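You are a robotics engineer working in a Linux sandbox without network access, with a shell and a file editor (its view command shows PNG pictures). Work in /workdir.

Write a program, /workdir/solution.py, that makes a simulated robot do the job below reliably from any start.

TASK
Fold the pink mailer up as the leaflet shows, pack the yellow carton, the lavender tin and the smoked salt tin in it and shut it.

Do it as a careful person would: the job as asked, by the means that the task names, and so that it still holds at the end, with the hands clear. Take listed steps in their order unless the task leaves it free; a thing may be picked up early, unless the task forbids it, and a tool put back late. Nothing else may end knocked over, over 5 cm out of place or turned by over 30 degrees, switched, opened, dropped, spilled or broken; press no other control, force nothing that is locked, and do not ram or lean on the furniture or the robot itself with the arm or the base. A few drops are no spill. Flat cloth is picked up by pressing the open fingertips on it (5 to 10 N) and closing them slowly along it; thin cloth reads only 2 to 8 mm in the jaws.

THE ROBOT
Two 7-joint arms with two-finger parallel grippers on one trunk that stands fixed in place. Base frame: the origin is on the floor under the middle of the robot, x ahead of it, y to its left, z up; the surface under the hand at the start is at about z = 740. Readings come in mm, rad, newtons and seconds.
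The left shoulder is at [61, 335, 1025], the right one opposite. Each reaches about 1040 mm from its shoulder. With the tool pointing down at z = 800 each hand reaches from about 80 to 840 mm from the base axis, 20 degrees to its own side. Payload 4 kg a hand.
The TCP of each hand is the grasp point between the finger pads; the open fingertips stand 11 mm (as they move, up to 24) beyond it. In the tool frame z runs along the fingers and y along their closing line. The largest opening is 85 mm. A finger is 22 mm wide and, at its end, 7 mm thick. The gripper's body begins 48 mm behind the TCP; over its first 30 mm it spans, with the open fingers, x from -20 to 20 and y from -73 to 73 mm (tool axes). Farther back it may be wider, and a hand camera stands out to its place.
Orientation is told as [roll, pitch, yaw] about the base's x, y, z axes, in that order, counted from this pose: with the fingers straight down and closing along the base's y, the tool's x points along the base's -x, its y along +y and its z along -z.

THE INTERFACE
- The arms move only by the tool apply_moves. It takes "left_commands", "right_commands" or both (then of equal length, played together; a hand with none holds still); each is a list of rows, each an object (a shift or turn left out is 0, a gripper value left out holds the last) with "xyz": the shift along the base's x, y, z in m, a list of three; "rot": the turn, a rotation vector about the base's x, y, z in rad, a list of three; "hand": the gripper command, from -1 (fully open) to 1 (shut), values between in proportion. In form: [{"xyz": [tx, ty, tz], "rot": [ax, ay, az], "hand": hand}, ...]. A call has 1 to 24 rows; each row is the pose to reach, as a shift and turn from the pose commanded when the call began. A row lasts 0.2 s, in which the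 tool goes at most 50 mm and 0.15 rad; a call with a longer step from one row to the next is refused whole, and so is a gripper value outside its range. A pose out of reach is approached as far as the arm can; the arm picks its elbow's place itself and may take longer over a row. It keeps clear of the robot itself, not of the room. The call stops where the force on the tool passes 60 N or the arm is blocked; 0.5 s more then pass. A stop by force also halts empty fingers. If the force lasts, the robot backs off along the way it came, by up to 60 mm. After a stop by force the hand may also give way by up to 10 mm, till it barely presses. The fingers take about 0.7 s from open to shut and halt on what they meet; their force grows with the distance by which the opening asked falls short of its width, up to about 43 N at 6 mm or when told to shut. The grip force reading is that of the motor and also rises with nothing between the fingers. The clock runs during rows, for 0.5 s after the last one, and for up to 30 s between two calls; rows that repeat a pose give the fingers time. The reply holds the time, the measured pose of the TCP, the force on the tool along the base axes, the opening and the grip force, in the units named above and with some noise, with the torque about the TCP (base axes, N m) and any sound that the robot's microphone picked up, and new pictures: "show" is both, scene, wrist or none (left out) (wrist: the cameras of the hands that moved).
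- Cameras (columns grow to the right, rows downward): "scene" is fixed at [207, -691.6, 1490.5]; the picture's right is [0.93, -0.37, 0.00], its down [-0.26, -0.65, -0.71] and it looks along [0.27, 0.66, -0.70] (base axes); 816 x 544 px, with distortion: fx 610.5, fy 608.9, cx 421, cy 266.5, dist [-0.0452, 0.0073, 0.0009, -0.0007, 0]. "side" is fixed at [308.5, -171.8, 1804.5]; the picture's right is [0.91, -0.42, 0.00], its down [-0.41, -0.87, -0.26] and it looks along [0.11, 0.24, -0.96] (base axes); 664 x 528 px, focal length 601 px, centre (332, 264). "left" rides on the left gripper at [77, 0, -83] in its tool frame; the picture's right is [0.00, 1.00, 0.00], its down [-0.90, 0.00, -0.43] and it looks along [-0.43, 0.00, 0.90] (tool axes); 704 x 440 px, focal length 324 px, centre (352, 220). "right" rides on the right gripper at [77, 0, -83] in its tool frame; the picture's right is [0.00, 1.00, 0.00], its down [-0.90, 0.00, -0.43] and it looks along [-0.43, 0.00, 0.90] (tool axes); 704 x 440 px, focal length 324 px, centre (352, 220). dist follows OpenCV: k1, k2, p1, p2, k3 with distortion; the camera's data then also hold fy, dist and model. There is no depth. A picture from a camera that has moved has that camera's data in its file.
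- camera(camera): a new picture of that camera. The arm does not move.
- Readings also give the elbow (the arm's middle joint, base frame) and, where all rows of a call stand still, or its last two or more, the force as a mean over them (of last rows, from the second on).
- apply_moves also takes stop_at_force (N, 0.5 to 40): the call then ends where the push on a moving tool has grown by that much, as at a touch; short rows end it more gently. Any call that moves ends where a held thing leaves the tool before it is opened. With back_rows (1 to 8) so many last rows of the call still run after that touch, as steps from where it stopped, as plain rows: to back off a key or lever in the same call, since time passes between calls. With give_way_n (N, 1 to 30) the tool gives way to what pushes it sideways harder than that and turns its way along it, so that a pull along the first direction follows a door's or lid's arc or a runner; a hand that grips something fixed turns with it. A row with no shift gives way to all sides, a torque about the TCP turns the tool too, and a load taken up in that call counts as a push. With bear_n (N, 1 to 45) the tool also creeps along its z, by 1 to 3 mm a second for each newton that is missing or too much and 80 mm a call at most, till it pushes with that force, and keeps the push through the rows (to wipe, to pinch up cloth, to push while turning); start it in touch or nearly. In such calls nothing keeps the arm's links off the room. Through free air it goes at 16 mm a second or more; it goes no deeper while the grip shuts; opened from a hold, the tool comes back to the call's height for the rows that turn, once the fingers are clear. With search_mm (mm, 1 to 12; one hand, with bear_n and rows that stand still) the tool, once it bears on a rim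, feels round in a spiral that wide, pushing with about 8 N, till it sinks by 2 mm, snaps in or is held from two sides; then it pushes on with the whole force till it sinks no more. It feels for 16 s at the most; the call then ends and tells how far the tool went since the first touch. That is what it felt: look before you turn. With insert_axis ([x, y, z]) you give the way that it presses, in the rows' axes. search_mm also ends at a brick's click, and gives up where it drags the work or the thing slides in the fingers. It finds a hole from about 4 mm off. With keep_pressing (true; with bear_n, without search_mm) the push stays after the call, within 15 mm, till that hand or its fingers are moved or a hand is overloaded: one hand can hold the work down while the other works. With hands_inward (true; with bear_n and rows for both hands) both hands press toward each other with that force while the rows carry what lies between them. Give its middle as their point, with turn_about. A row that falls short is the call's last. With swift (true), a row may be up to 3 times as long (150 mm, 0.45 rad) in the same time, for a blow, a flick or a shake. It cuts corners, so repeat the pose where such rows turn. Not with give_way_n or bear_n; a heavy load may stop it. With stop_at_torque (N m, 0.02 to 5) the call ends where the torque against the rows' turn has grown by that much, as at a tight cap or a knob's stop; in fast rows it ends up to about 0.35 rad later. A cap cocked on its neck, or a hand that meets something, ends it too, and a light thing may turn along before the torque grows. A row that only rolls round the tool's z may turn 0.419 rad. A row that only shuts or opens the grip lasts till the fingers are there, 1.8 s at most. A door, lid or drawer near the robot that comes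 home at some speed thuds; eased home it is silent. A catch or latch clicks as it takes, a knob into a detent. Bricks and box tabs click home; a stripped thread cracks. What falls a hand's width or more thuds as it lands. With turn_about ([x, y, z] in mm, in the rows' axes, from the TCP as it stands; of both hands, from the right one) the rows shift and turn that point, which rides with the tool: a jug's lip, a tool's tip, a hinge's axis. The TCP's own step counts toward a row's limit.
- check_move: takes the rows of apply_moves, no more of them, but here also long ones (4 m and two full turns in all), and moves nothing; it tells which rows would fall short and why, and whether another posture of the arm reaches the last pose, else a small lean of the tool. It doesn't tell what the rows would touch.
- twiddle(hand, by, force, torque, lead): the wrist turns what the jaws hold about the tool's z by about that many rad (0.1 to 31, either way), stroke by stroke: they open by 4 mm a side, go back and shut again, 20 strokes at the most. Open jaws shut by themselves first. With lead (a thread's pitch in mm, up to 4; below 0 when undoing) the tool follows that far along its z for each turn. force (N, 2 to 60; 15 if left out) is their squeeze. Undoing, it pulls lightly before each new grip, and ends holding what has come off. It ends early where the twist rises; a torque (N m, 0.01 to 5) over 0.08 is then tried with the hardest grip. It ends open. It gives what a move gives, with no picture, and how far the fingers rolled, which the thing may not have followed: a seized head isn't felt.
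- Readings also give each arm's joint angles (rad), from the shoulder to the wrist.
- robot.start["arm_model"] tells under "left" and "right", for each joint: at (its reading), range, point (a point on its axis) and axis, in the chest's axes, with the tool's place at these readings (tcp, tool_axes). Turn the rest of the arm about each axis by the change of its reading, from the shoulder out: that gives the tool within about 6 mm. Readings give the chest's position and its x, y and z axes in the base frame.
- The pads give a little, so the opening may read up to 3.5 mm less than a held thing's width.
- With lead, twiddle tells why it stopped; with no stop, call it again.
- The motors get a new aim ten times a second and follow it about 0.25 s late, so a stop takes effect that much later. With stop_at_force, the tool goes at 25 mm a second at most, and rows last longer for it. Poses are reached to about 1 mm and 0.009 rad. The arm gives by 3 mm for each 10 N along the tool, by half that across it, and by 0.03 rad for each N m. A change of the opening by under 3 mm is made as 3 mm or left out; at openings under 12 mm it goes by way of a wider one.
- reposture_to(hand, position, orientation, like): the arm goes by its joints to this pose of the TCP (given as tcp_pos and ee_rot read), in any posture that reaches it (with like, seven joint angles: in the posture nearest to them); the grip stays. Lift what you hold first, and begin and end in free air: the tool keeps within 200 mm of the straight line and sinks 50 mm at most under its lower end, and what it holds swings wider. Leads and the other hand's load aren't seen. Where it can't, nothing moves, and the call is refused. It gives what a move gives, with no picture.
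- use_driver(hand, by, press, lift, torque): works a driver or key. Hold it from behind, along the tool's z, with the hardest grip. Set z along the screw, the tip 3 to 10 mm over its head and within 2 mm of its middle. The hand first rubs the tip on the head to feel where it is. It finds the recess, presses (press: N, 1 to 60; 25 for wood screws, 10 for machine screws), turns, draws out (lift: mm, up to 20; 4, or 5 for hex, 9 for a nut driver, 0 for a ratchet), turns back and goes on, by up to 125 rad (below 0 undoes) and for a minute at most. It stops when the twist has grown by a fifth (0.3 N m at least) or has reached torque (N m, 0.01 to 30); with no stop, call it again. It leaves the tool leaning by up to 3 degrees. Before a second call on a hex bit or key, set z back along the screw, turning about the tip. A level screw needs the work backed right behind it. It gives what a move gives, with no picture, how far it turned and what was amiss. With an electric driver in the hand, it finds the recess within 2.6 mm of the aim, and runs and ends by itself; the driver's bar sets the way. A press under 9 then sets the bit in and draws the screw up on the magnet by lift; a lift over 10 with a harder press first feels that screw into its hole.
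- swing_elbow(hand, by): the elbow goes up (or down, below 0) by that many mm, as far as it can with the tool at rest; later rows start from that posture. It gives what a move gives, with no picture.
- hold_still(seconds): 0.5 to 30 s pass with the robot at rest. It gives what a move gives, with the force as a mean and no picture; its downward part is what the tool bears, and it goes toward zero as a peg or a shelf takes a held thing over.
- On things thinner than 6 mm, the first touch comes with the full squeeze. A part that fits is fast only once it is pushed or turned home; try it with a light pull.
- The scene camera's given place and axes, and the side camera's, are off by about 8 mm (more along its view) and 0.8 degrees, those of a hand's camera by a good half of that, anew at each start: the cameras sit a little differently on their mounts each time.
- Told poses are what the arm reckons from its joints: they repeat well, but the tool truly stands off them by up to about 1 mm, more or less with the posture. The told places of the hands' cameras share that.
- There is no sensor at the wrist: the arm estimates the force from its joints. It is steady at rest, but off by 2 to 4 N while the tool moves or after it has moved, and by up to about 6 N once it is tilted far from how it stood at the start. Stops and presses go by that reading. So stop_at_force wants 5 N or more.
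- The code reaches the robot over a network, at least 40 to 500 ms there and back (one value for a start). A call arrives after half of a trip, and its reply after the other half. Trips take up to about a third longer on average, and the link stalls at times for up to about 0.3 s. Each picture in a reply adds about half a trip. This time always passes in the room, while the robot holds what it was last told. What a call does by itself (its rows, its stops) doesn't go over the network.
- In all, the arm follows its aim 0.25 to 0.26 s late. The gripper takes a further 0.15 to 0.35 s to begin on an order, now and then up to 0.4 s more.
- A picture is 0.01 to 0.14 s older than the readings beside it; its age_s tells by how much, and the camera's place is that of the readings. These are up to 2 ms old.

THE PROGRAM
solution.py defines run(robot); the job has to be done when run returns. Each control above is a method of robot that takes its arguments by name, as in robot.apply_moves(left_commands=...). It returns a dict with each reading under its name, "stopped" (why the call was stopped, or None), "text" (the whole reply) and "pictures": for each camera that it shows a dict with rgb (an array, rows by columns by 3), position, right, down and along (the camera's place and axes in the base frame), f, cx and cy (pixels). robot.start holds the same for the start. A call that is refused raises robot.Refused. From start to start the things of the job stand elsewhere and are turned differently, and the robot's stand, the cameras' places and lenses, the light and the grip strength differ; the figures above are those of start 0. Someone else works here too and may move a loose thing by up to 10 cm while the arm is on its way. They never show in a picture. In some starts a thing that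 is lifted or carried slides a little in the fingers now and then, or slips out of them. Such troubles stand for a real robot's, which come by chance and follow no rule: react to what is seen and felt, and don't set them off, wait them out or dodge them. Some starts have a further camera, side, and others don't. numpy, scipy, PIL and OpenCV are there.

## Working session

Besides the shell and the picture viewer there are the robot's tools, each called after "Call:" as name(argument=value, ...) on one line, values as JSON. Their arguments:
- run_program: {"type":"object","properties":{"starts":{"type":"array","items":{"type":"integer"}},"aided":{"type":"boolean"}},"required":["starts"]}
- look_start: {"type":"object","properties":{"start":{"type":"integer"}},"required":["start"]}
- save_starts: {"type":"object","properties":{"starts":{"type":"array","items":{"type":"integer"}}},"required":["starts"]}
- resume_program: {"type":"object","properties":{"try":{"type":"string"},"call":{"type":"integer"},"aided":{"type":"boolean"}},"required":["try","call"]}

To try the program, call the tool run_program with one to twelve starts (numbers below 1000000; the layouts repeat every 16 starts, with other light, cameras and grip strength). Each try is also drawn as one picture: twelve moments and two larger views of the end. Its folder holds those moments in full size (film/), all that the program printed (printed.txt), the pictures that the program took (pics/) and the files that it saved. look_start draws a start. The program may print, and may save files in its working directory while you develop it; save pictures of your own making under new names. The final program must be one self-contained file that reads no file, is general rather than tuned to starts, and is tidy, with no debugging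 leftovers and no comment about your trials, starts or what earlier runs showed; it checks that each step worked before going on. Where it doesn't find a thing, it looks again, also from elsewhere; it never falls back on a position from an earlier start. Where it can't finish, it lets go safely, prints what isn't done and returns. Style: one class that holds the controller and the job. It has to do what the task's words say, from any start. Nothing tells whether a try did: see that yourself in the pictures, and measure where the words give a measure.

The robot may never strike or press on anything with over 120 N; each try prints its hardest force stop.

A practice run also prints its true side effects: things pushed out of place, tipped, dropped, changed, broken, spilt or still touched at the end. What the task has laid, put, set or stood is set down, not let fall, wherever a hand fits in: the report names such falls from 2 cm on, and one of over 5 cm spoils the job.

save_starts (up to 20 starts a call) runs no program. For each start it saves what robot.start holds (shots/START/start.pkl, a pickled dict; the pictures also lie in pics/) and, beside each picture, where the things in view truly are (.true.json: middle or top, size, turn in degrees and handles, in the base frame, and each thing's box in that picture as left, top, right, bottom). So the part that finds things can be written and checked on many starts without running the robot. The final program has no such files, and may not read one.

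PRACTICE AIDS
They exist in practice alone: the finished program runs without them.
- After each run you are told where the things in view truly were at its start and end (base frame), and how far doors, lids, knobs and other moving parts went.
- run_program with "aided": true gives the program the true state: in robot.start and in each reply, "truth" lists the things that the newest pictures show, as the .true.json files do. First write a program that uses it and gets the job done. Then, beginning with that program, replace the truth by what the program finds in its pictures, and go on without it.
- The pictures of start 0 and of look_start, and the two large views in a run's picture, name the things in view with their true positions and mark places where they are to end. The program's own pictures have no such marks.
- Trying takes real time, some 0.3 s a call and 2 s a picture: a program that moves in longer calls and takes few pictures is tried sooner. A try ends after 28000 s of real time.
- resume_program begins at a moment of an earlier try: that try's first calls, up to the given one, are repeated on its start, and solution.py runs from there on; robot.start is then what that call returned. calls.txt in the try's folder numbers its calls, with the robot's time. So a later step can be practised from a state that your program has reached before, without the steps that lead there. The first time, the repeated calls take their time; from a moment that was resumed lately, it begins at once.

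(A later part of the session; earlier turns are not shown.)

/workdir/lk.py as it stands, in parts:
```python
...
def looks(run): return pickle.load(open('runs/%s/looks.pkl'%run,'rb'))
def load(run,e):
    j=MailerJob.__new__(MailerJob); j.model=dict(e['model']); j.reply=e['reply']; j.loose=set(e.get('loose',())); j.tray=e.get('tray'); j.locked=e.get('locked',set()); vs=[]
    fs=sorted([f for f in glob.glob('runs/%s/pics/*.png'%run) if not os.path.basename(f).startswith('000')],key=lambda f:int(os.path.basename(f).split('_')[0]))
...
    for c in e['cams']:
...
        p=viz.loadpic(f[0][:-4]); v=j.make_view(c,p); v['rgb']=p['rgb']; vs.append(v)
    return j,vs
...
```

```bash
cd /workdir && ls runs/046_start25 | head -30; for r in 25 28 23; do echo ==== $r; sed -n '/===== shutting the lid/,$p' runs/046_start$r/log.txt | cut -c1-230; done
```

```text
calls.txt
film
film.png
log.txt
looks.pkl
pics
printed.txt
solution.py
state_149.9.pkl
state_177.9.pkl
state_19.7.pkl
state_213.9.pkl
state_250.3.pkl
state_297.7.pkl
state_348.5.pkl
state_374.6.pkl
state_402.4.pkl
state_418.0.pkl
state_443.6.pkl
state_465.9.pkl
state_47.8.pkl
state_489.2.pkl
state_518.0.pkl
state_85.9.pkl
==== 25
[248 518s] ===== shutting the lid
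[250 526s]   go L [-93.   -1.   70.5] F[-0.6  0.4  1.5] o57.2 R [149.4 -17.  149.3] F[-0.1  0.5  0.6] o30.0
[251 528s]   go L [-92.9   0.1  61.1] F[-1.3 -1.7 22.9] o57.6 R [149.4 -17.3 149.5] F[-0.2  0.7  0.5] o30.0
[252 528s] LOOK r sup 0.91 cpu 0.0 x=425 y=231 yaw=-89 front=90 back=90 lid=-2 tuck=65 lfe=90 lbe=90 lo=90 lt=90 li=90(87) lw=88 rfe=90 rbe=90 ro=90 rt=90 ri=90 rw=93
[253 530s]   go L [-93.5   0.7  61.1] F[-0.9 -2.  23.5] o57.6 R [ 35.5  28.7 224.8] F[-0.8  0.1  0.3] o85.2
[254 533s]   go L [-93.5   1.   61. ] F[-1.3 -1.6 23.2] o57.2 R [ 34.8 -41.8 106.6] F[0.  1.6 3.4] o85.2
[255 536s]   go L [-93.7   0.3  61.1] F[-1.8 -2.1 22.9] o57.2 R [ 35.1  -5.  119.4] F[ 1.6  8.8 12.1] o60.4
[256 538s]   go L [-93.8   0.1  61.1] F[-1.6 -1.6 22.4] o57.2 R [ 34.2 -24.   91.1] F[ 4.  -0.3 20.6] o60.0
[257 540s]   go L [-93.7  -0.   61. ] F[-1.6 -1.4 21.8] o57.2 R [ 34.4 -38.7 100.6] F[ 8.  -5.4 27.3] o80.8
[258 542s]   go L [-94.9   2.   61. ] F[-5.   0.6 19.2] o58.0 R [ 32.3 -42.9  85.3] F[ 10.7 -12.3  32.3] o87.2
[259 544s] STOP stopped in row 4 (left hand): the held thing left the tool; the commanded pose is now the measured one
[260 545s]   go L [-92.7  -1.5  58.9] F[-3.2 -4.2 18. ] o57.6 R [ 36.  -43.5 154.2] F[-0.1  0.1  1.3] o57.6
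[260 545s]   go L [-92.7  -1.5  58.9] F[-3.2 -4.2 18. ] o57.6 R [ 36.  -43.5 154.2] F[-0.1  0.1  1.3] o57.6
[261 549s]   go L [-199.   -24.8  150.2] F[-0.8  1.4  0.1] o29.6 R [ 35.6 -43.3 154.1] F[ 0.2 -0.2  1.2] o57.6
[262 552s]   go L [-149.7  -12.6  149.7] F[-1.3  0.3  0.4] o29.6 R [149.7 -18.3 150.2] F[ 1.2 -1.1  1. ] o30.0
[264 552s] LOOK lr sup 0.78 cpu 0.3 x=402 y=219 yaw=-96 front=90 back=90 lid=32 tuck=89(65) lfe=90 lbe=90 lo=90 lt=90 li=90(87) lw=88 rfe=90 rbe=90 ro=90 rt=90 ri=90 rw=94
[266 560s]   go L [-93.1   0.1  69.6] F[-1.2  1.2  0.9] o56.4 R [137.1  22.2 150.3] F[ 0.9 -0.   1. ] o30.0
[267 561s]   go L [-93.2   0.4  61.6] F[-1.6 -1.3 23.4] o58.4 R [137.2  22.  150.4] F[ 0.9 -0.1  0.9] o30.0
[268 561s] LOOK r sup 0.79 cpu 0.0 x=402 y=219 yaw=-96 front=90 back=90 lid=33 tuck=89(65) lfe=90 lbe=90 lo=90 lt=90 li=90(87) lw=88 rfe=90 rbe=90 ro=90 rt=90 ri=90 rw=94
[269 563s]   go L [-93.6   0.4  61.6] F[-0.6 -1.  23.9] o58.4 R [ 36.2 -13.6 225.9] F[-0.1  1.7  0.9] o85.2
[270 566s]   go L [-93.6   0.6  61.5] F[-1.9 -1.6 24.4] o58.4 R [ 35.8 -40.6 105.9] F[ 0.3 -0.1  0.8] o85.2
[271 569s]   go L [-93.8   0.5  61.4] F[-2.6 -1.9 24.1] o58.4 R [ 35.2  -5.4 119. ] F[ 1.5  9.  12.1] o60.4
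[272 571s]   go L [-93.9   0.3  61.4] F[-2.5 -1.8 24.1] o58.4 R [ 34.9 -24.3  90.7] F[ 2.4  0.2 19.1] o59.6
[273 573s]   go L [-93.9   0.2  61.2] F[-2.6 -1.9 24.1] o58.4 R [ 34.5 -39.5  98.7] F[ 9.8 -3.9 22.6] o81.2
[274 575s]   go L [-93.9   0.3  60.9] F[-2.9 -1.5 23. ] o58.4 R [ 34.4 -45.7  83.8] F[ 12.9 -14.4  31.8] o87.2
[275 577s] STOP stopped in row 4 (right hand): the held thing left the tool; the commanded pose is now the measured one
[276 578s]   go L [-92.9  -2.4  60.3] F[-0.2 -4.5 19.8] o58.4 R [ 34.8 -43.  154.1] F[ 0.7  0.1 -0.1] o58.9
[276 578s]   go L [-92.9  -2.4  60.3] F[-0.2 -4.5 19.8] o58.4 R [ 34.8 -43.  154.1] F[ 0.7  0.1 -0.1] o58.9
[277 582s]   go L [-199.6  -24.7  149.6] F[-0.4  1.1 -1.3] o30.0 R [ 34.8 -42.7 153.8] F[0.3 0.3 0.4] o58.9
[278 585s]   go L [-147.9  -31.5  149.7] F[-0.2 -0.7  1.8] o30.0 R [150.7   2.4 150.1] F[ 0.1  0.  -0.2] o29.6
[280 585s] LOOK lr sup 0.80 cpu 0.3 x=389 y=217 yaw=-102 front=90 back=90 lid=39 tuck=89(65) lfe=90 lbe=90 lo=90 lt=90 li=90(87) lw=89 rfe=90 rbe=90 ro=90 rt=90(87) ri=90 rw=94
[282 593s]   go L [-92.6  -0.2  69.6] F[-1.6 -0.7  2.3] o56.0 R [145.5  28.3 150. ] F[ 0.3 -0.6  0.6] o29.6
[283 594s]   go L [-92.2   0.5  61.5] F[-2.1 -0.7 19.3] o58.0 R [145.7  28.1 150. ] F[ 0.2 -0.5  0.4] o29.6
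[284 594s] LOOK r sup 0.85 cpu 0.0 x=389 y=217 yaw=-102 front=90 back=90 lid=41(37) tuck=89(65) lfe=90 lbe=90 lo=90 lt=90 li=90(87) lw=89 rfe=90 rbe=90 ro=90 rt=90(87) ri=90 rw=95
[285 596s]   go L [-92.5   0.2  61.5] F[-1.  -0.3 20.3] o58.0 R [ 35.5 -23.  225.6] F[ 0.3 -0.3  0.2] o85.2
[286 599s]   go L [-92.5   0.3  61.5] F[-1.4 -0.5 20.5] o58.0 R [ 35.3 -41.5 104.8] F[0.1 0.6 1. ] o85.2
[287 602s]   go L [-92.9   0.1  61.4] F[-1.5 -0.5 21.4] o58.0 R [ 35.2  -6.6 119.5] F[ 4.2  8.2 12.9] o60.8
[288 604s]   go L [-93.2   0.   61.6] F[-1.6 -0.5 21.1] o58.0 R [ 34.7 -25.5  90. ] F[ 4.8  0.9 18. ] o60.4
[289 606s]   go L [-93.1   0.   61.5] F[-1.2 -0.3 20.9] o58.0 R [ 34.3 -41.4  98.1] F[ 8.3 -3.3 21.6] o81.6
[290 608s]   go L [-93.3  -0.1  61.5] F[-1.6 -0.1 20.5] o58.0 R [ 34.  -46.6  83.2] F[ 11.4 -10.9  29.4] o87.2
[291 610s] STOP stopped in row 4 (right hand): the held thing left the tool; the commanded pose is now the measured one
[292 611s]   go L [-92.6  -2.7  60.4] F[-0.5 -3.6 20.5] o58.0 R [ 35.3 -43.5 154.7] F[0.7 0.7 1. ] o57.6
[292 611s]   go L [-92.6  -2.7  60.4] F[-0.5 -3.6 20.5] o58.0 R [ 35.3 -43.5 154.7] F[0.7 0.7 1. ] o57.6
[293 615s]   go L [-200.1  -25.3  149.8] F[-1.5  0.8  0.7] o30.0 R [ 35.2 -43.2 154.3] F[0.7 0.5 1.1] o57.6
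[294 618s]   go L [-144.   -44.7  149.1] F[-1.  -0.5  0.5] o30.0 R [150.1  14.9 150.6] F[-0.8  0.9  1.1] o30.4
[296 618s] LOOK lr sup 0.81 cpu 0.2 x=375 y=217 yaw=-107 front=90 back=90 lid=40 tuck=91(65) lfe=90 lbe=90 lo=90 lt=90 li=90(87) lw=88 rfe=90 rbe=90 ro=90 rt=90(87) ri=90 rw=94
[297 622s]   go L [-172.7  -54.3  241.5] F[-1.  -1.1  0.6] o46.0 R [143.5  41.6 150.5] F[-0.8  0.7  1.1] o30.4
[298 624s]   go L [-172.3  -54.1  241.1] F[-0.9 -2.3 -0.2] o46.0 R [173.1  50.2 240.2] F[-0.1  0.1  0.8] o46.4
[299 626s]   go L [-139.3  -57.2  249.3] F[ 0.2  0.1 -0.3] o30.0 R [147.6  29.4 250. ] F[ 0.3 -0.3 -0.2] o30.4
==== 28
[240 477s] ===== shutting the lid
[242 484s]   go L [-92.6  -0.3  70. ] F[0.3 2.4 3.1] o56.3 R [149.8 -15.  149.8] F[-0.2  1.1 -1.8] o29.7
[243 486s]   go L [-92.5   0.2  61.1] F[ 1.5 -1.1 24.3] o57.2 R [150.  -15.3 150. ] F[-0.3  0.9 -1.8] o29.7
[244 486s] LOOK r sup 0.91 cpu 0.0 x=424(426) y=233 yaw=-89 front=90 back=90 lid=-2 tuck=63 lfe=90 lbe=90 lo=90 lt=90 li=90(86) lw=88 rfe=90 rbe=90 ro=90 rt=90(86) ri=90 rw=88
[245 488s]   go L [-92.5   1.6  61. ] F[ 1.1 -1.2 23.6] o57.2 R [ 35.3  28.3 225. ] F[-0.1  0.5 -0.7] o85.1
[246 492s]   go L [-92.7   1.3  60.4] F[-0.1 -0.5 21.8] o58.1 R [ 35.4 -41.8 106.2] F[-1.6  2.5  1.3] o85.1
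[247 494s]   go L [-92.9   1.3  60.3] F[-1.1 -0.3 21.6] o58.1 R [ 34.9  -8.1 119.6] F[ 0.4  6.8 12.2] o61.2
[248 496s]   go L [-92.9   1.2  60.3] F[-1.  -0.1 21.2] o58.1 R [ 34.2 -26.1  89.3] F[ 2.8  1.1 19.1] o60.5
[249 498s] STOP stopped in row 6 (right hand): the held thing left the tool; the commanded pose is now the measured one
[250 499s]   go L [-92.8   1.4  60.4] F[ 1.4 -1.2 22.9] o57.2 R [ 35.  -41.6  76.3] F[-0.2  1.9  1. ] o58.7
[250 499s]   go L [-92.8   1.4  60.4] F[ 1.4 -1.2 22.9] o57.2 R [ 35.  -41.6  76.3] F[-0.2  1.9  1. ] o58.7
[251 501s]   go L [-92.7   1.4  60.4] F[ 1.1 -1.1 22.9] o57.2 R [ 35.  -37.4  64. ] F[-0.3  4.5 12.6] o61.2
[252 502s]   go L [-92.6   1.4  60.4] F[ 1.5 -1.4 23.1] o57.2 R [ 35.5 -43.6 153.5] F[-0.1  2.3 -2.2] o58.7
[253 506s]   go L [-199.6  -25.2  148.8] F[-0.2  2.1  1.6] o29.7 R [ 35.7 -43.3 153.4] F[-0.5  2.2 -1.8] o58.7
[254 509s]   go L [-150.2  -13.7  148.1] F[0.9 0.5 3.5] o29.7 R [149.8 -16.7 149.4] F[-1.6  1.2 -2.2] o29.7
[256 509s] LOOK lr sup 0.77 cpu 0.3 x=423(425) y=232 yaw=-91 front=90 back=90 lid=52 tuck=91(50) lfe=90 lbe=90 lo=90 lt=90 li=90(86) lw=90 rfe=90 rbe=90 ro=90 rt=90(86) ri=90 rw=91(88)
[258 516s]   go L [-92.5  -0.8  70.6] F[0.7 1.7 2.1] o55.7 R [149.5 -12.2 149.4] F[-1.   0.5 -1.7] o29.7
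[259 517s]   go L [-92.9   0.3  61.1] F[ 0.4  0.2 20.2] o57.2 R [149.5 -12.4 149.6] F[-1.   0.4 -2.1] o29.7
[260 517s] LOOK r sup 0.78 cpu 0.0 x=423(425) y=232 yaw=-91 front=90 back=90 lid=52(49) tuck=91(50) lfe=90 lbe=90 lo=90 lt=90 li=90(86) lw=90 rfe=90 rbe=90 ro=90 rt=90(86) ri=90 rw=90
[261 519s]   go L [-92.8  -0.4  61.1] F[ 1.   0.4 21. ] o57.6 R [ 35.8 -24.3 224.7] F[-0.   1.2 -0.5] o84.7
[262 522s]   go L [-92.8  -0.4  61.1] F[ 0.8  0.3 20.7] o57.2 R [ 35.1 -40.9 104.9] F[-0.3  1.6 -0.2] o85.1
[263 525s]   go L [-92.8  -0.5  61. ] F[ 0.5  0.1 20.6] o57.2 R [ 35.6  -6.8 119.7] F[ 0.4  6.8 10.7] o62.5
[264 526s]   go L [-92.7  -0.6  61. ] F[ 0.4  0.2 20. ] o57.2 R [ 35.  -24.4  90.1] F[ 5.7  0.6 17.8] o62.5
[265 528s]   go L [-92.6  -0.5  60.9] F[ 0.6  0.3 19.3] o57.2 R [ 35.  -38.9  97.4] F[ 5.4 -2.9 19.4] o83.2
[266 530s]   go L [-93.9   0.7  60.6] F[-0.6  1.3 20.7] o57.6 R [ 33.8 -43.1  82.9] F[ 10.8 -10.8  28.1] o87.1
[267 532s] STOP stopped in row 4 (right hand): the held thing left the tool; the commanded pose is now the measured one
[268 533s]   go L [-93.3   0.4  60.7] F[-0.8 -0.6 25.6] o58.1 R [ 34.5 -43.6 154.4] F[ 0.4  0.9 -2.3] o58.3
[268 533s]   go L [-93.3   0.4  60.7] F[-0.8 -0.6 25.6] o58.1 R [ 34.5 -43.6 154.4] F[ 0.4  0.9 -2.3] o58.3
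[269 537s]   go L [-199.8  -25.2  148.3] F[ 1.1 -0.2  2.4] o30.4 R [ 34.4 -43.3 154. ] F[ 0.1  0.4 -2.3] o58.3
[270 540s]   go L [-149.5  -17.4  148.7] F[0.2 2.2 4.7] o30.4 R [149.5 -12.5 149.5] F[-0.8  0.3 -1.9] o29.7
[272 540s] LOOK lr sup 0.78 cpu 0.3 x=423(425) y=233 yaw=-91 front=90 back=90 lid=50 tuck=90(58) lfe=90 lbe=90 lo=90 lt=90 li=90(86) lw=89 rfe=90 rbe=90 ro=90 rt=90(86) ri=90 rw=90
[274 548s]   go L [-93.   -0.4  70.2] F[-0.   1.5  3.2] o56.8 R [150.1 -11.5 149.4] F[ 0.1  0.5 -2.9] o29.7
[275 549s]   go L [-92.9   0.   60.8] F[ 2.1  0.  24. ] o57.2 R [150.2 -11.8 149.6] F[ 0.3  0.7 -2.4] o29.7
[276 549s] LOOK r sup 0.79 cpu 0.0 x=423(425) y=233 yaw=-91 front=90 back=90 lid=51(48) tuck=90(58) lfe=90 lbe=90 lo=90 lt=90 li=90(86) lw=89 rfe=90 rbe=90 ro=90 rt=90(86) ri=90 rw=90
[277 551s]   go L [-93.1   0.2  60.8] F[ 2.8  0.2 24.1] o57.2 R [ 36.  -25.2 225.5] F[-0.2  0.9 -0.7] o85.1
[278 554s]   go L [-93.1   0.4  60.7] F[ 2.1  0.2 23.8] o57.2 R [ 35.4 -41.5 105.2] F[-1.7  1.1 -0.2] o85.1
[279 557s]   go L [-93.3   0.5  60.6] F[ 1.8  0.3 23.6] o57.2 R [ 35.2  -8.9 119.8] F[-0.   5.6  9.2] o61.2
[280 559s] STOP stopped in row 5 (right hand): the held thing left the tool; the commanded pose is now the measured one
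[281 560s]   go L [-93.5   1.2  60.6] F[-0.9 -0.1 23.2] o56.8 R [ 35.1 -29.   73.4] F[ 1.7 -3.4  2.5] o37.6
[281 560s]   go L [-93.5   1.2  60.6] F[-0.9 -0.1 23.2] o56.8 R [ 35.1 -29.   73.4] F[ 1.7 -3.4  2.5] o37.6
[282 562s]   go L [-93.4   1.3  60.5] F[-0.9 -0.  23.6] o56.8 R [ 34.8 -41.5  76.9] F[0.7 2.1 0.2] o58.1
[283 564s]   go L [-93.4   1.2  60.5] F[-0.9  0.1 23.5] o56.8 R [ 34.9 -40.6  59.6] F[1.4 1.3 9.1] o58.7
[284 566s]   go L [-93.4   1.3  60.5] F[-0.9 -0.  23.6] o56.8 R [ 35.3 -43.6 153.8] F[-0.9  1.8 -1.3] o57.6
[285 569s]   go L [-200.1  -24.9  149.6] F[0.7 0.3 2.7] o29.9 R [ 35.1 -43.2 153.5] F[-0.4  1.1 -0.8] o57.6
[286 572s]   go L [-149.4  -18.3  149.5] F[-1.9  0.1  3.7] o29.9 R [150.1 -11.5 149.9] F[-1.5  0.5 -1.5] o29.7
[288 572s] LOOK lr sup 0.91 cpu 0.3 x=424 y=233 yaw=-91 front=90 back=90 lid=88(91) tuck=89 lfe=90 lbe=90 lo=90 lt=90 li=90(86) lw=89 rfe=90 rbe=90 ro=90 rt=90(86) ri=90 rw=90
==== 23
[238 479s] ===== shutting the lid
[240 486s]   go L [-92.5  -0.2  69.8] F[ 0.3 -0.   0.7] o55.9 R [150.4 -15.6 149.3] F[ 2.4 -0.4 -0.8] o29.2
[241 487s]   go L [-92.4   1.   61.8] F[ 0.3 -3.  20.1] o58.1 R [150.5 -15.8 149.5] F[ 2.2 -0.4 -0.3] o29.2
[242 487s] LOOK r sup 0.92 cpu 0.0 x=455 y=234 yaw=-89 front=90 back=90 lid=-3 tuck=64 lfe=90 lbe=90 lo=90 lt=90 li=90(87) lw=88 rfe=90 rbe=90 ro=90 rt=90 ri=90 rw=89
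[243 490s]   go L [-92.7   2.5  61.8] F[ 0.2 -2.9 19.9] o58.1 R [ 35.7  28.8 225. ] F[ 0.8 -0.9 -1.3] o84.8
[244 492s]   go L [-92.8   2.6  61.7] F[-0.1 -2.8 19.9] o58.1 R [ 34.7 -41.5 106.3] F[ 0.6 -0.   1.6] o85.3
[245 495s]   go L [-92.7   2.4  61.6] F[-0.3 -3.2 19.9] o58.1 R [ 35.5  -7.9 119.1] F[-0.2  8.5 10. ] o62.1
[246 496s] STOP stopped in row 5 (right hand): the arm was blocked (forearm on the robot's body); the commanded pose is now th
[246 496s]   go L [-92.6   3.9  60.7] F[-1.  -1.4  3.8] o55.9 R [ 39.2 -12.7  94.9] F[2.3 4.2 4.8] o52.4
[247 498s] STOP stopped in row 1 (right hand): the held thing left the tool; the commanded pose is now the measured one
[248 501s]   go L [-120.8    4.4  244.9] F[ 0.6 -0.8 -1.8] o72.1 R [ 39.5 -11.2  92.1] F[-0.  -0.9  2.3] o35.6
[248 501s]   go L [-120.8    4.4  244.9] F[ 0.6 -0.8 -1.8] o72.1 R [ 39.5 -11.2  92.1] F[-0.  -0.9  2.3] o35.6
[249 505s] STOP stopped in row 8 (right hand): the arm was blocked (arm near the robot's body); the commanded pose is now the 
[249 505s]   go L [-120.8    4.5  244.9] F[ 0.4  0.1 -2.4] o72.1 R [ 39.1 -49.5 155.7] F[ 1.3  0.3 -1.7] o52.9
[250 507s]   go L [-150.1    4.7  314.3] F[ 0.1 -0.4 -2.4] o84.8 R [ 39.5 -49.3 154. ] F[ 0.6  0.4 -0.9] o52.9
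[251 510s]   go L [-149.8    4.6  313.9] F[-0.  -0.4 -2.4] o84.8 R [ 40.  -87.1 246.4] F[0.5 0.1 0. ] o69.7
[252 515s]   go L [-149.2  -12.7  249.1] F[-0.2  0.3 -0.6] o29.7 R [149.3 -16.6 250.8] F[ 2.5 -1.7 -1. ] o29.7
```

```bash
cd /workdir && cat lk.py && python3 - <<'E'
import pickle,numpy as np,glob
np.set_printoptions(precision=2,suppress=True,linewidth=200)
for r in ['046_start23','046_start25','046_start28','046_start30','045_start2']:
    L=pickle.load(open('runs/%s/looks.pkl'%r,'rb'))
    print(r)
    for e in L[::4]+L[-3:]:
        q=e['reply']
        print(e['n'],e['cams'],np.array(q['right_elbow']).round(),np.array(q['right_joint angles']),'| L',np.array(q['left_elbow']).round())
E
sed -n 236,256p runs/046_start23/calls.txt | cut -c1-250
```

```text
"""offline replay of logged looks: L=looks(run); j,views=load(run,entry)"""
import numpy as np,cv2,glob,pickle,viz,os,time
ns={}; exec(open('job.py').read(),ns); globals().update(ns)
np.set_printoptions(precision=1,suppress=True,linewidth=200)
def looks(run): return pickle.load(open('runs/%s/looks.pkl'%run,'rb'))
def load(run,e):
    j=MailerJob.__new__(MailerJob); j.model=dict(e['model']); j.reply=e['reply']; j.loose=set(e.get('loose',())); j.tray=e.get('tray'); j.locked=e.get('locked',set()); vs=[]
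    fs=sorted([f for f in glob.glob('runs/%s/pics/*.png'%run) if not os.path.basename(f).startswith('000')],key=lambda f:int(os.path.basename(f).split('_')[0]))
    ts=[int(l.split()[0]) for l in open('runs/%s/calls.txt'%run) if 'camera' in l][-len(fs):]
    for c in e['cams']:
        f=[f for f,t in zip(fs,ts) if f.endswith(c+'.png') and t<=e['n']][::-1]
        p=viz.loadpic(f[0][:-4]); v=j.make_view(c,p); v['rgb']=p['rgb']; vs.append(v)
    return j,vs
def draw(j,v,model,r=3):
    im=v['rgb'][...,::-1].copy(); im[v['hidden']]=im[v['hidden']]//2+np.uint8([60,0,0]); im=cv2.resize(im,None,fx=2,fy=2,interpolation=cv2.INTER_CUBIC)
    rows,px,n,st,sh=j.find_edges(v,model,r)
    for p,q,a,b in zip(px,n,st,sh):
        m=(p-b*q+.25)*2; cv2.circle(im,(int(round(m[0])),int(round(m[1]))),2,(0,255,0) if a>.25 and abs(b)<1.5 else (0,255,255) if a>.25 else (255,0,0),-1)
    return im
def save(ims,cols=2,name='v/a.png',W=1408):
    w=W//cols; h=int(w*ims[0].shape[0]/ims[0].shape[1]); ims=[cv2.resize(i,(w,h),interpolation=cv2.INTER_AREA) for i in ims]
    ims+=[ims[0]*0]*(-len(ims)%cols); cv2.imwrite(name,np.vstack([np.hstack(ims[i:i+cols]) for i in range(0,len(ims),cols)]))
046_start23
14 ['right'] [ 290. -149. 1328.] [ 0.69  0.78 -0.53  1.39  0.41  1.08 -1.31] | L [ 369.  575. 1173.]
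44 ['left'] [ 437. -367. 1208.] [-0.08  1.13 -0.96  1.75  0.91  0.44  0.4 ] | L [ 181.  539. 1370.]
71 ['right'] [ 377. -343. 1301.] [-0.01  0.87 -1.13  1.62  0.67  0.79  0.36] | L [ 317.  321. 1358.]
102 ['right'] [ 172.  -90. 1351.] [ 1.16  0.67  0.88  1.71  2.06 -1.06 -1.41] | L [ 274.  564. 1302.]
131 ['left'] [ 158.   18. 1239.] [ 1.32  1.02  0.79  1.29  2.46 -1.02 -0.48] | L [ 151.  691. 1222.]
165 ['left', 'right'] [ 171.  -83. 1347.] [ 1.18  0.69  0.91  1.7   2.04 -1.09 -1.4 ] | L [ 168.  631. 1299.]
182 ['left', 'right'] [ 164.  -70. 1339.] [ 1.22  0.71  0.99  1.71  1.99 -1.13 -1.37] | L [ 167.  631. 1299.]
193 ['right'] [ 316. -142. 1301.] [ 0.66  0.84  0.84  1.5   2.29 -0.75  0.44] | L [ 167.  637. 1292.]
211 ['left'] [ 149.   21. 1240.] [ 1.34  1.02  0.81  1.32  2.44 -1.02 -0.47] | L [ 167.  637. 1293.]
238 ['left', 'right'] [ 166.  -75. 1342.] [ 1.21  0.7   0.95  1.7   2.01 -1.11 -1.4 ] | L [ 166.  618. 1313.]
231 ['right'] [ 163.  -71. 1340.] [ 1.22  0.71  0.98  1.7   2.   -1.12 -1.39] | L [ 273.  463. 1363.]
238 ['left', 'right'] [ 166.  -75. 1342.] [ 1.21  0.7   0.95  1.7   2.01 -1.11 -1.4 ] | L [ 166.  618. 1313.]
242 ['right'] [ 166.  -75. 1342.] [ 1.21  0.7   0.95  1.7   2.01 -1.11 -1.4 ] | L [ 276.  461. 1362.]
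046_start25
14 ['right'] [ 117.  -71. 1352.] [ 1.37  0.68  0.03  1.46 -0.02  1.   -1.48] | L [ 264.  691. 1097.]
44 ['left'] [ 394. -304. 1279.] [ 0.1   0.93 -0.67  1.96  0.35  0.14  0.79] | L [ 117.  649. 1293.]
71 ['right'] [ 298. -307. 1371.] [ 0.13  0.61 -0.86  1.84  0.3   0.56  0.53] | L [ 139.  705. 1198.]
98 ['left'] [ 337.  -72. 1208.] [ 0.77  1.13 -0.78  1.26  1.13  1.09  1.43] | L [ 123.  634. 1309.]
135 ['left', 'right'] [ 338. -327. 1340.] [ 0.04  0.73 -1.    1.74  0.5   0.65  0.42] | L [ 138.  638. 1301.]
161 ['right'] [ 237. -468. 1381.] [-0.62  0.58 -0.98  2.09  0.67  0.82  0.81] | L [ 141.  653. 1283.]
178 ['right'] [ 264. -338. 1393.] [ 0.    0.52 -1.01  2.28  1.22  0.82  1.07] | L [ 138.  652. 1285.]
200 ['left', 'right'] [ 350. -337. 1330.] [ 0.01  0.77 -1.07  1.74  0.59  0.67  0.35] | L [ 141.  651. 1285.]
217 ['left', 'right'] [ 355. -339. 1325.] [ 0.    0.79 -1.1   1.74  0.65  0.7   0.29] | L [ 140.  653. 1283.]
237 ['left', 'right'] [ 358. -341. 1322.] [-0.01  0.8  -1.12  1.75  0.66  0.7   0.29] | L [ 137.  628. 1312.]
264 ['left', 'right'] [ 354. -340. 1326.] [-0.    0.79 -1.1   1.75  0.64  0.69  0.3 ] | L [ 142.  621. 1318.]
296 ['left', 'right'] [ 316. -335. 1359.] [ 0.01  0.67 -1.03  1.88  0.51  0.57  0.35] | L [ 116.  596. 1346.]
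280 ['left', 'right'] [ 342. -348. 1336.] [-0.03  0.75 -1.12  1.83  0.66  0.65  0.25] | L [ 125.  608. 1334.]
284 ['right'] [ 342. -347. 1337.] [-0.03  0.75 -1.12  1.83  0.66  0.65  0.25] | L [ 267.  453. 1370.]
296 ['left', 'right'] [ 316. -335. 1359.] [ 0.01  0.67 -1.03  1.88  0.51  0.57  0.35] | L [ 116.  596. 1346.]
046_start28
14 ['right'] [ 210. -190. 1392.] [ 0.78  0.51 -0.33  1.83  0.21  0.84 -0.71] | L [ 341.  536. 1261.]
44 ['left'] [ 399. -310. 1274.] [ 0.08  0.95 -0.67  1.9   0.32  0.19  0.83] | L [ 160.  527. 1383.]
71 ['right'] [ 304. -299. 1366.] [ 0.15  0.63 -0.76  1.75  0.17  0.6   0.7 ] | L [ 312.  327. 1362.]
102 ['right'] [ 315. -309. 1359.] [ 0.11  0.67 -0.85  1.75  0.3   0.61  0.59] | L [ 260.  567. 1310.]
131 ['left'] [ 374. -139. 1230.] [ 0.57  1.07 -0.87  1.33  0.95  1.12  1.55] | L [ 119.  697. 1222.]
163 ['left', 'right'] [ 333. -321. 1345.] [ 0.06  0.72 -0.96  1.74  0.46  0.65  0.45] | L [ 140.  651. 1285.]
180 ['left', 'right'] [ 342. -331. 1337.] [ 0.03  0.75 -1.02  1.75  0.54  0.66  0.39] | L [ 139.  649. 1287.]
191 ['right'] [ 219. -519. 1366.] [-0.83  0.64 -1.22  2.29  1.37  0.68  1.78] | L [ 141.  649. 1287.]
209 ['left', 'right'] [ 375. -352. 1303.] [-0.04  0.86 -1.22  1.74  0.79  0.76  0.18] | L [ 142.  649. 1286.]
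229 ['left', 'right'] [ 378. -351. 1300.] [-0.04  0.87 -1.23  1.74  0.81  0.78  0.16] | L [ 138.  626. 1313.]
256 ['left', 'right'] [ 374. -349. 1305.] [-0.03  0.86 -1.21  1.74  0.78  0.76  0.19] | L [ 140.  618. 1321.]
288 ['left', 'right'] [ 377. -351. 1301.] [-0.04  0.87 -1.23  1.75  0.81  0.76  0.16] | L [ 139.  604. 1334.]
272 ['left', 'right'] [ 374. -349. 1304.] [-0.03  0.86 -1.22  1.75  0.8   0.76  0.17] | L [ 140.  613. 1326.]
276 ['right'] [ 374. -349. 1304.] [-0.03  0.86 -1.22  1.75  0.8   0.76  0.17] | L [ 261.  462. 1370.]
288 ['left', 'right'] [ 377. -351. 1301.] [-0.04  0.87 -1.23  1.75  0.81  0.76  0.16] | L [ 139.  604. 1334.]
046_start30
14 ['left'] [ 451. -199. 1110.] [ 0.35  1.38 -1.21  1.26  1.25  0.77  1.62] | L [ 213.  472. 1390.]
44 ['left'] [ 436. -294. 1210.] [ 0.12  1.13 -0.94  1.72  1.07  0.41  0.1 ] | L [ 150.  563. 1364.]
71 ['right'] [ 385. -282. 1287.] [ 0.17  0.91 -1.15  1.56  0.81  0.82  0.13] | L [ 304.  411. 1358.]
102 ['right'] [ 145.  -65. 1340.] [ 1.29  0.71  0.85  1.61  2.06 -1.03 -1.59] | L [ 191.  695. 1190.]
131 ['left'] [ 138.   43. 1204.] [ 1.38  1.12  0.83  1.07  2.44 -1.15 -0.67] | L [ 103.  736. 1127.]
153 ['right'] [ 195.  -55. 1313.] [ 1.15  0.8   1.24  1.89  2.29 -1.11 -1.5 ] | L [ 151.  700. 1204.]
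170 ['right'] [ 117.  -75. 1355.] [ 1.38  0.66  0.9   1.91  2.58 -0.54 -0.21] | L [ 149.  701. 1204.]
192 ['left', 'right'] [ 144.  -86. 1357.] [ 1.27  0.65  0.95  1.79  2.03 -1.05 -1.4 ] | L [ 153.  700. 1202.]
209 ['left', 'right'] [ 149.  -95. 1363.] [ 1.24  0.63  0.9   1.8   2.04 -1.02 -1.4 ] | L [ 151.  701. 1203.]
229 ['left', 'right'] [ 148.  -97. 1364.] [ 1.24  0.62  0.88  1.79  2.06 -1.   -1.41] | L [ 146.  695. 1216.]
255 ['left', 'right'] [ 108.   27. 1243.] [ 1.47  1.01  1.54  1.8   1.7  -1.55 -1.25] | L [ 143.  695. 1218.]
240 ['left', 'right'] [ 164. -126. 1378.] [ 1.13  0.57  0.69  1.79  2.16 -0.91 -1.49] | L [ 147.  695. 1216.]
244 ['right'] [ 164. -126. 1378.] [ 1.13  0.57  0.69  1.79  2.16 -0.91 -1.49] | L [ 246.  521. 1351.]
255 ['left', 'right'] [ 108.   27. 1243.] [ 1.47  1.01  1.54  1.8   1.7  -1.55 -1.25] | L [ 143.  695. 1218.]
045_start2
14 ['left'] [ 418. -165. 1173.] [ 0.45  1.22 -1.    1.47  1.25  0.55  1.35] | L [ 109.  439. 1428.]
44 ['left'] [ 404. -284. 1262.] [ 0.15  0.98 -0.7   1.83  0.52  0.21  0.58] | L [ 134.  580. 1355.]
69 ['right'] [ 323. -281. 1349.] [ 0.21  0.7  -0.84  1.68  0.36  0.63  0.48] | L [ 317.  406. 1349.]
100 ['right'] [ 345. -298. 1333.] [ 0.14  0.76 -0.96  1.67  0.52  0.68  0.37] | L [ 231.  618. 1280.]
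129 ['left'] [ 384. -119. 1192.] [ 0.6   1.18 -1.01  1.2   1.08  1.25  1.53] | L [ 106.  714. 1192.]
161 ['left', 'right'] [ 351. -337. 1329.] [ 0.01  0.78 -1.08  1.75  0.61  0.68  0.33] | L [ 139.  669. 1262.]
179 ['left', 'right'] [ 351. -339. 1329.] [ 0.    0.78 -1.09  1.75  0.61  0.69  0.33] | L [ 142.  668. 1262.]
187 ['left', 'right'] [ 351. -338. 1329.] [ 0.    0.78 -1.08  1.75  0.61  0.69  0.33] | L [ 139.  668. 1262.]
204 ['left', 'right'] [ 362. -346. 1318.] [-0.02  0.81 -1.15  1.74  0.69  0.72  0.27] | L [ 141.  667. 1264.]
224 ['left', 'right'] [ 359. -348. 1321.] [-0.03  0.81 -1.15  1.76  0.69  0.71  0.26] | L [ 142.  646. 1291.]
250 ['left', 'right'] [ 356. -346. 1324.] [-0.02  0.79 -1.14  1.77  0.69  0.7   0.25] | L [ 137.  641. 1298.]
235 ['left', 'right'] [ 354. -347. 1326.] [-0.03  0.79 -1.12  1.77  0.65  0.68  0.29] | L [ 136.  643. 1295.]
239 ['right'] [ 354. -347. 1325.] [-0.03  0.79 -1.12  1.77  0.65  0.68  0.29] | L [ 253.  478. 1368.]
250 ['left', 'right'] [ 356. -346. 1324.] [-0.02  0.79 -1.14  1.77  0.69  0.7   0.25] | L [ 137.  641. 1298.]
236 478.7 s apply_moves
237 478.8 s camera
238 479.0 s camera
239 484.9 s apply_moves
240 485.9 s apply_moves
241 486.9 s apply_moves
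242 487.0 s camera
243 489.5 s apply_moves
244 492.3 s apply_moves
245 494.8 s apply_moves
246 496.5 s apply_moves
247 497.9 s apply_moves
248 501.2 s apply_moves
249 504.8 s apply_moves
250 507.2 s apply_moves
251 509.6 s apply_moves
252 515.1 s apply_moves
```

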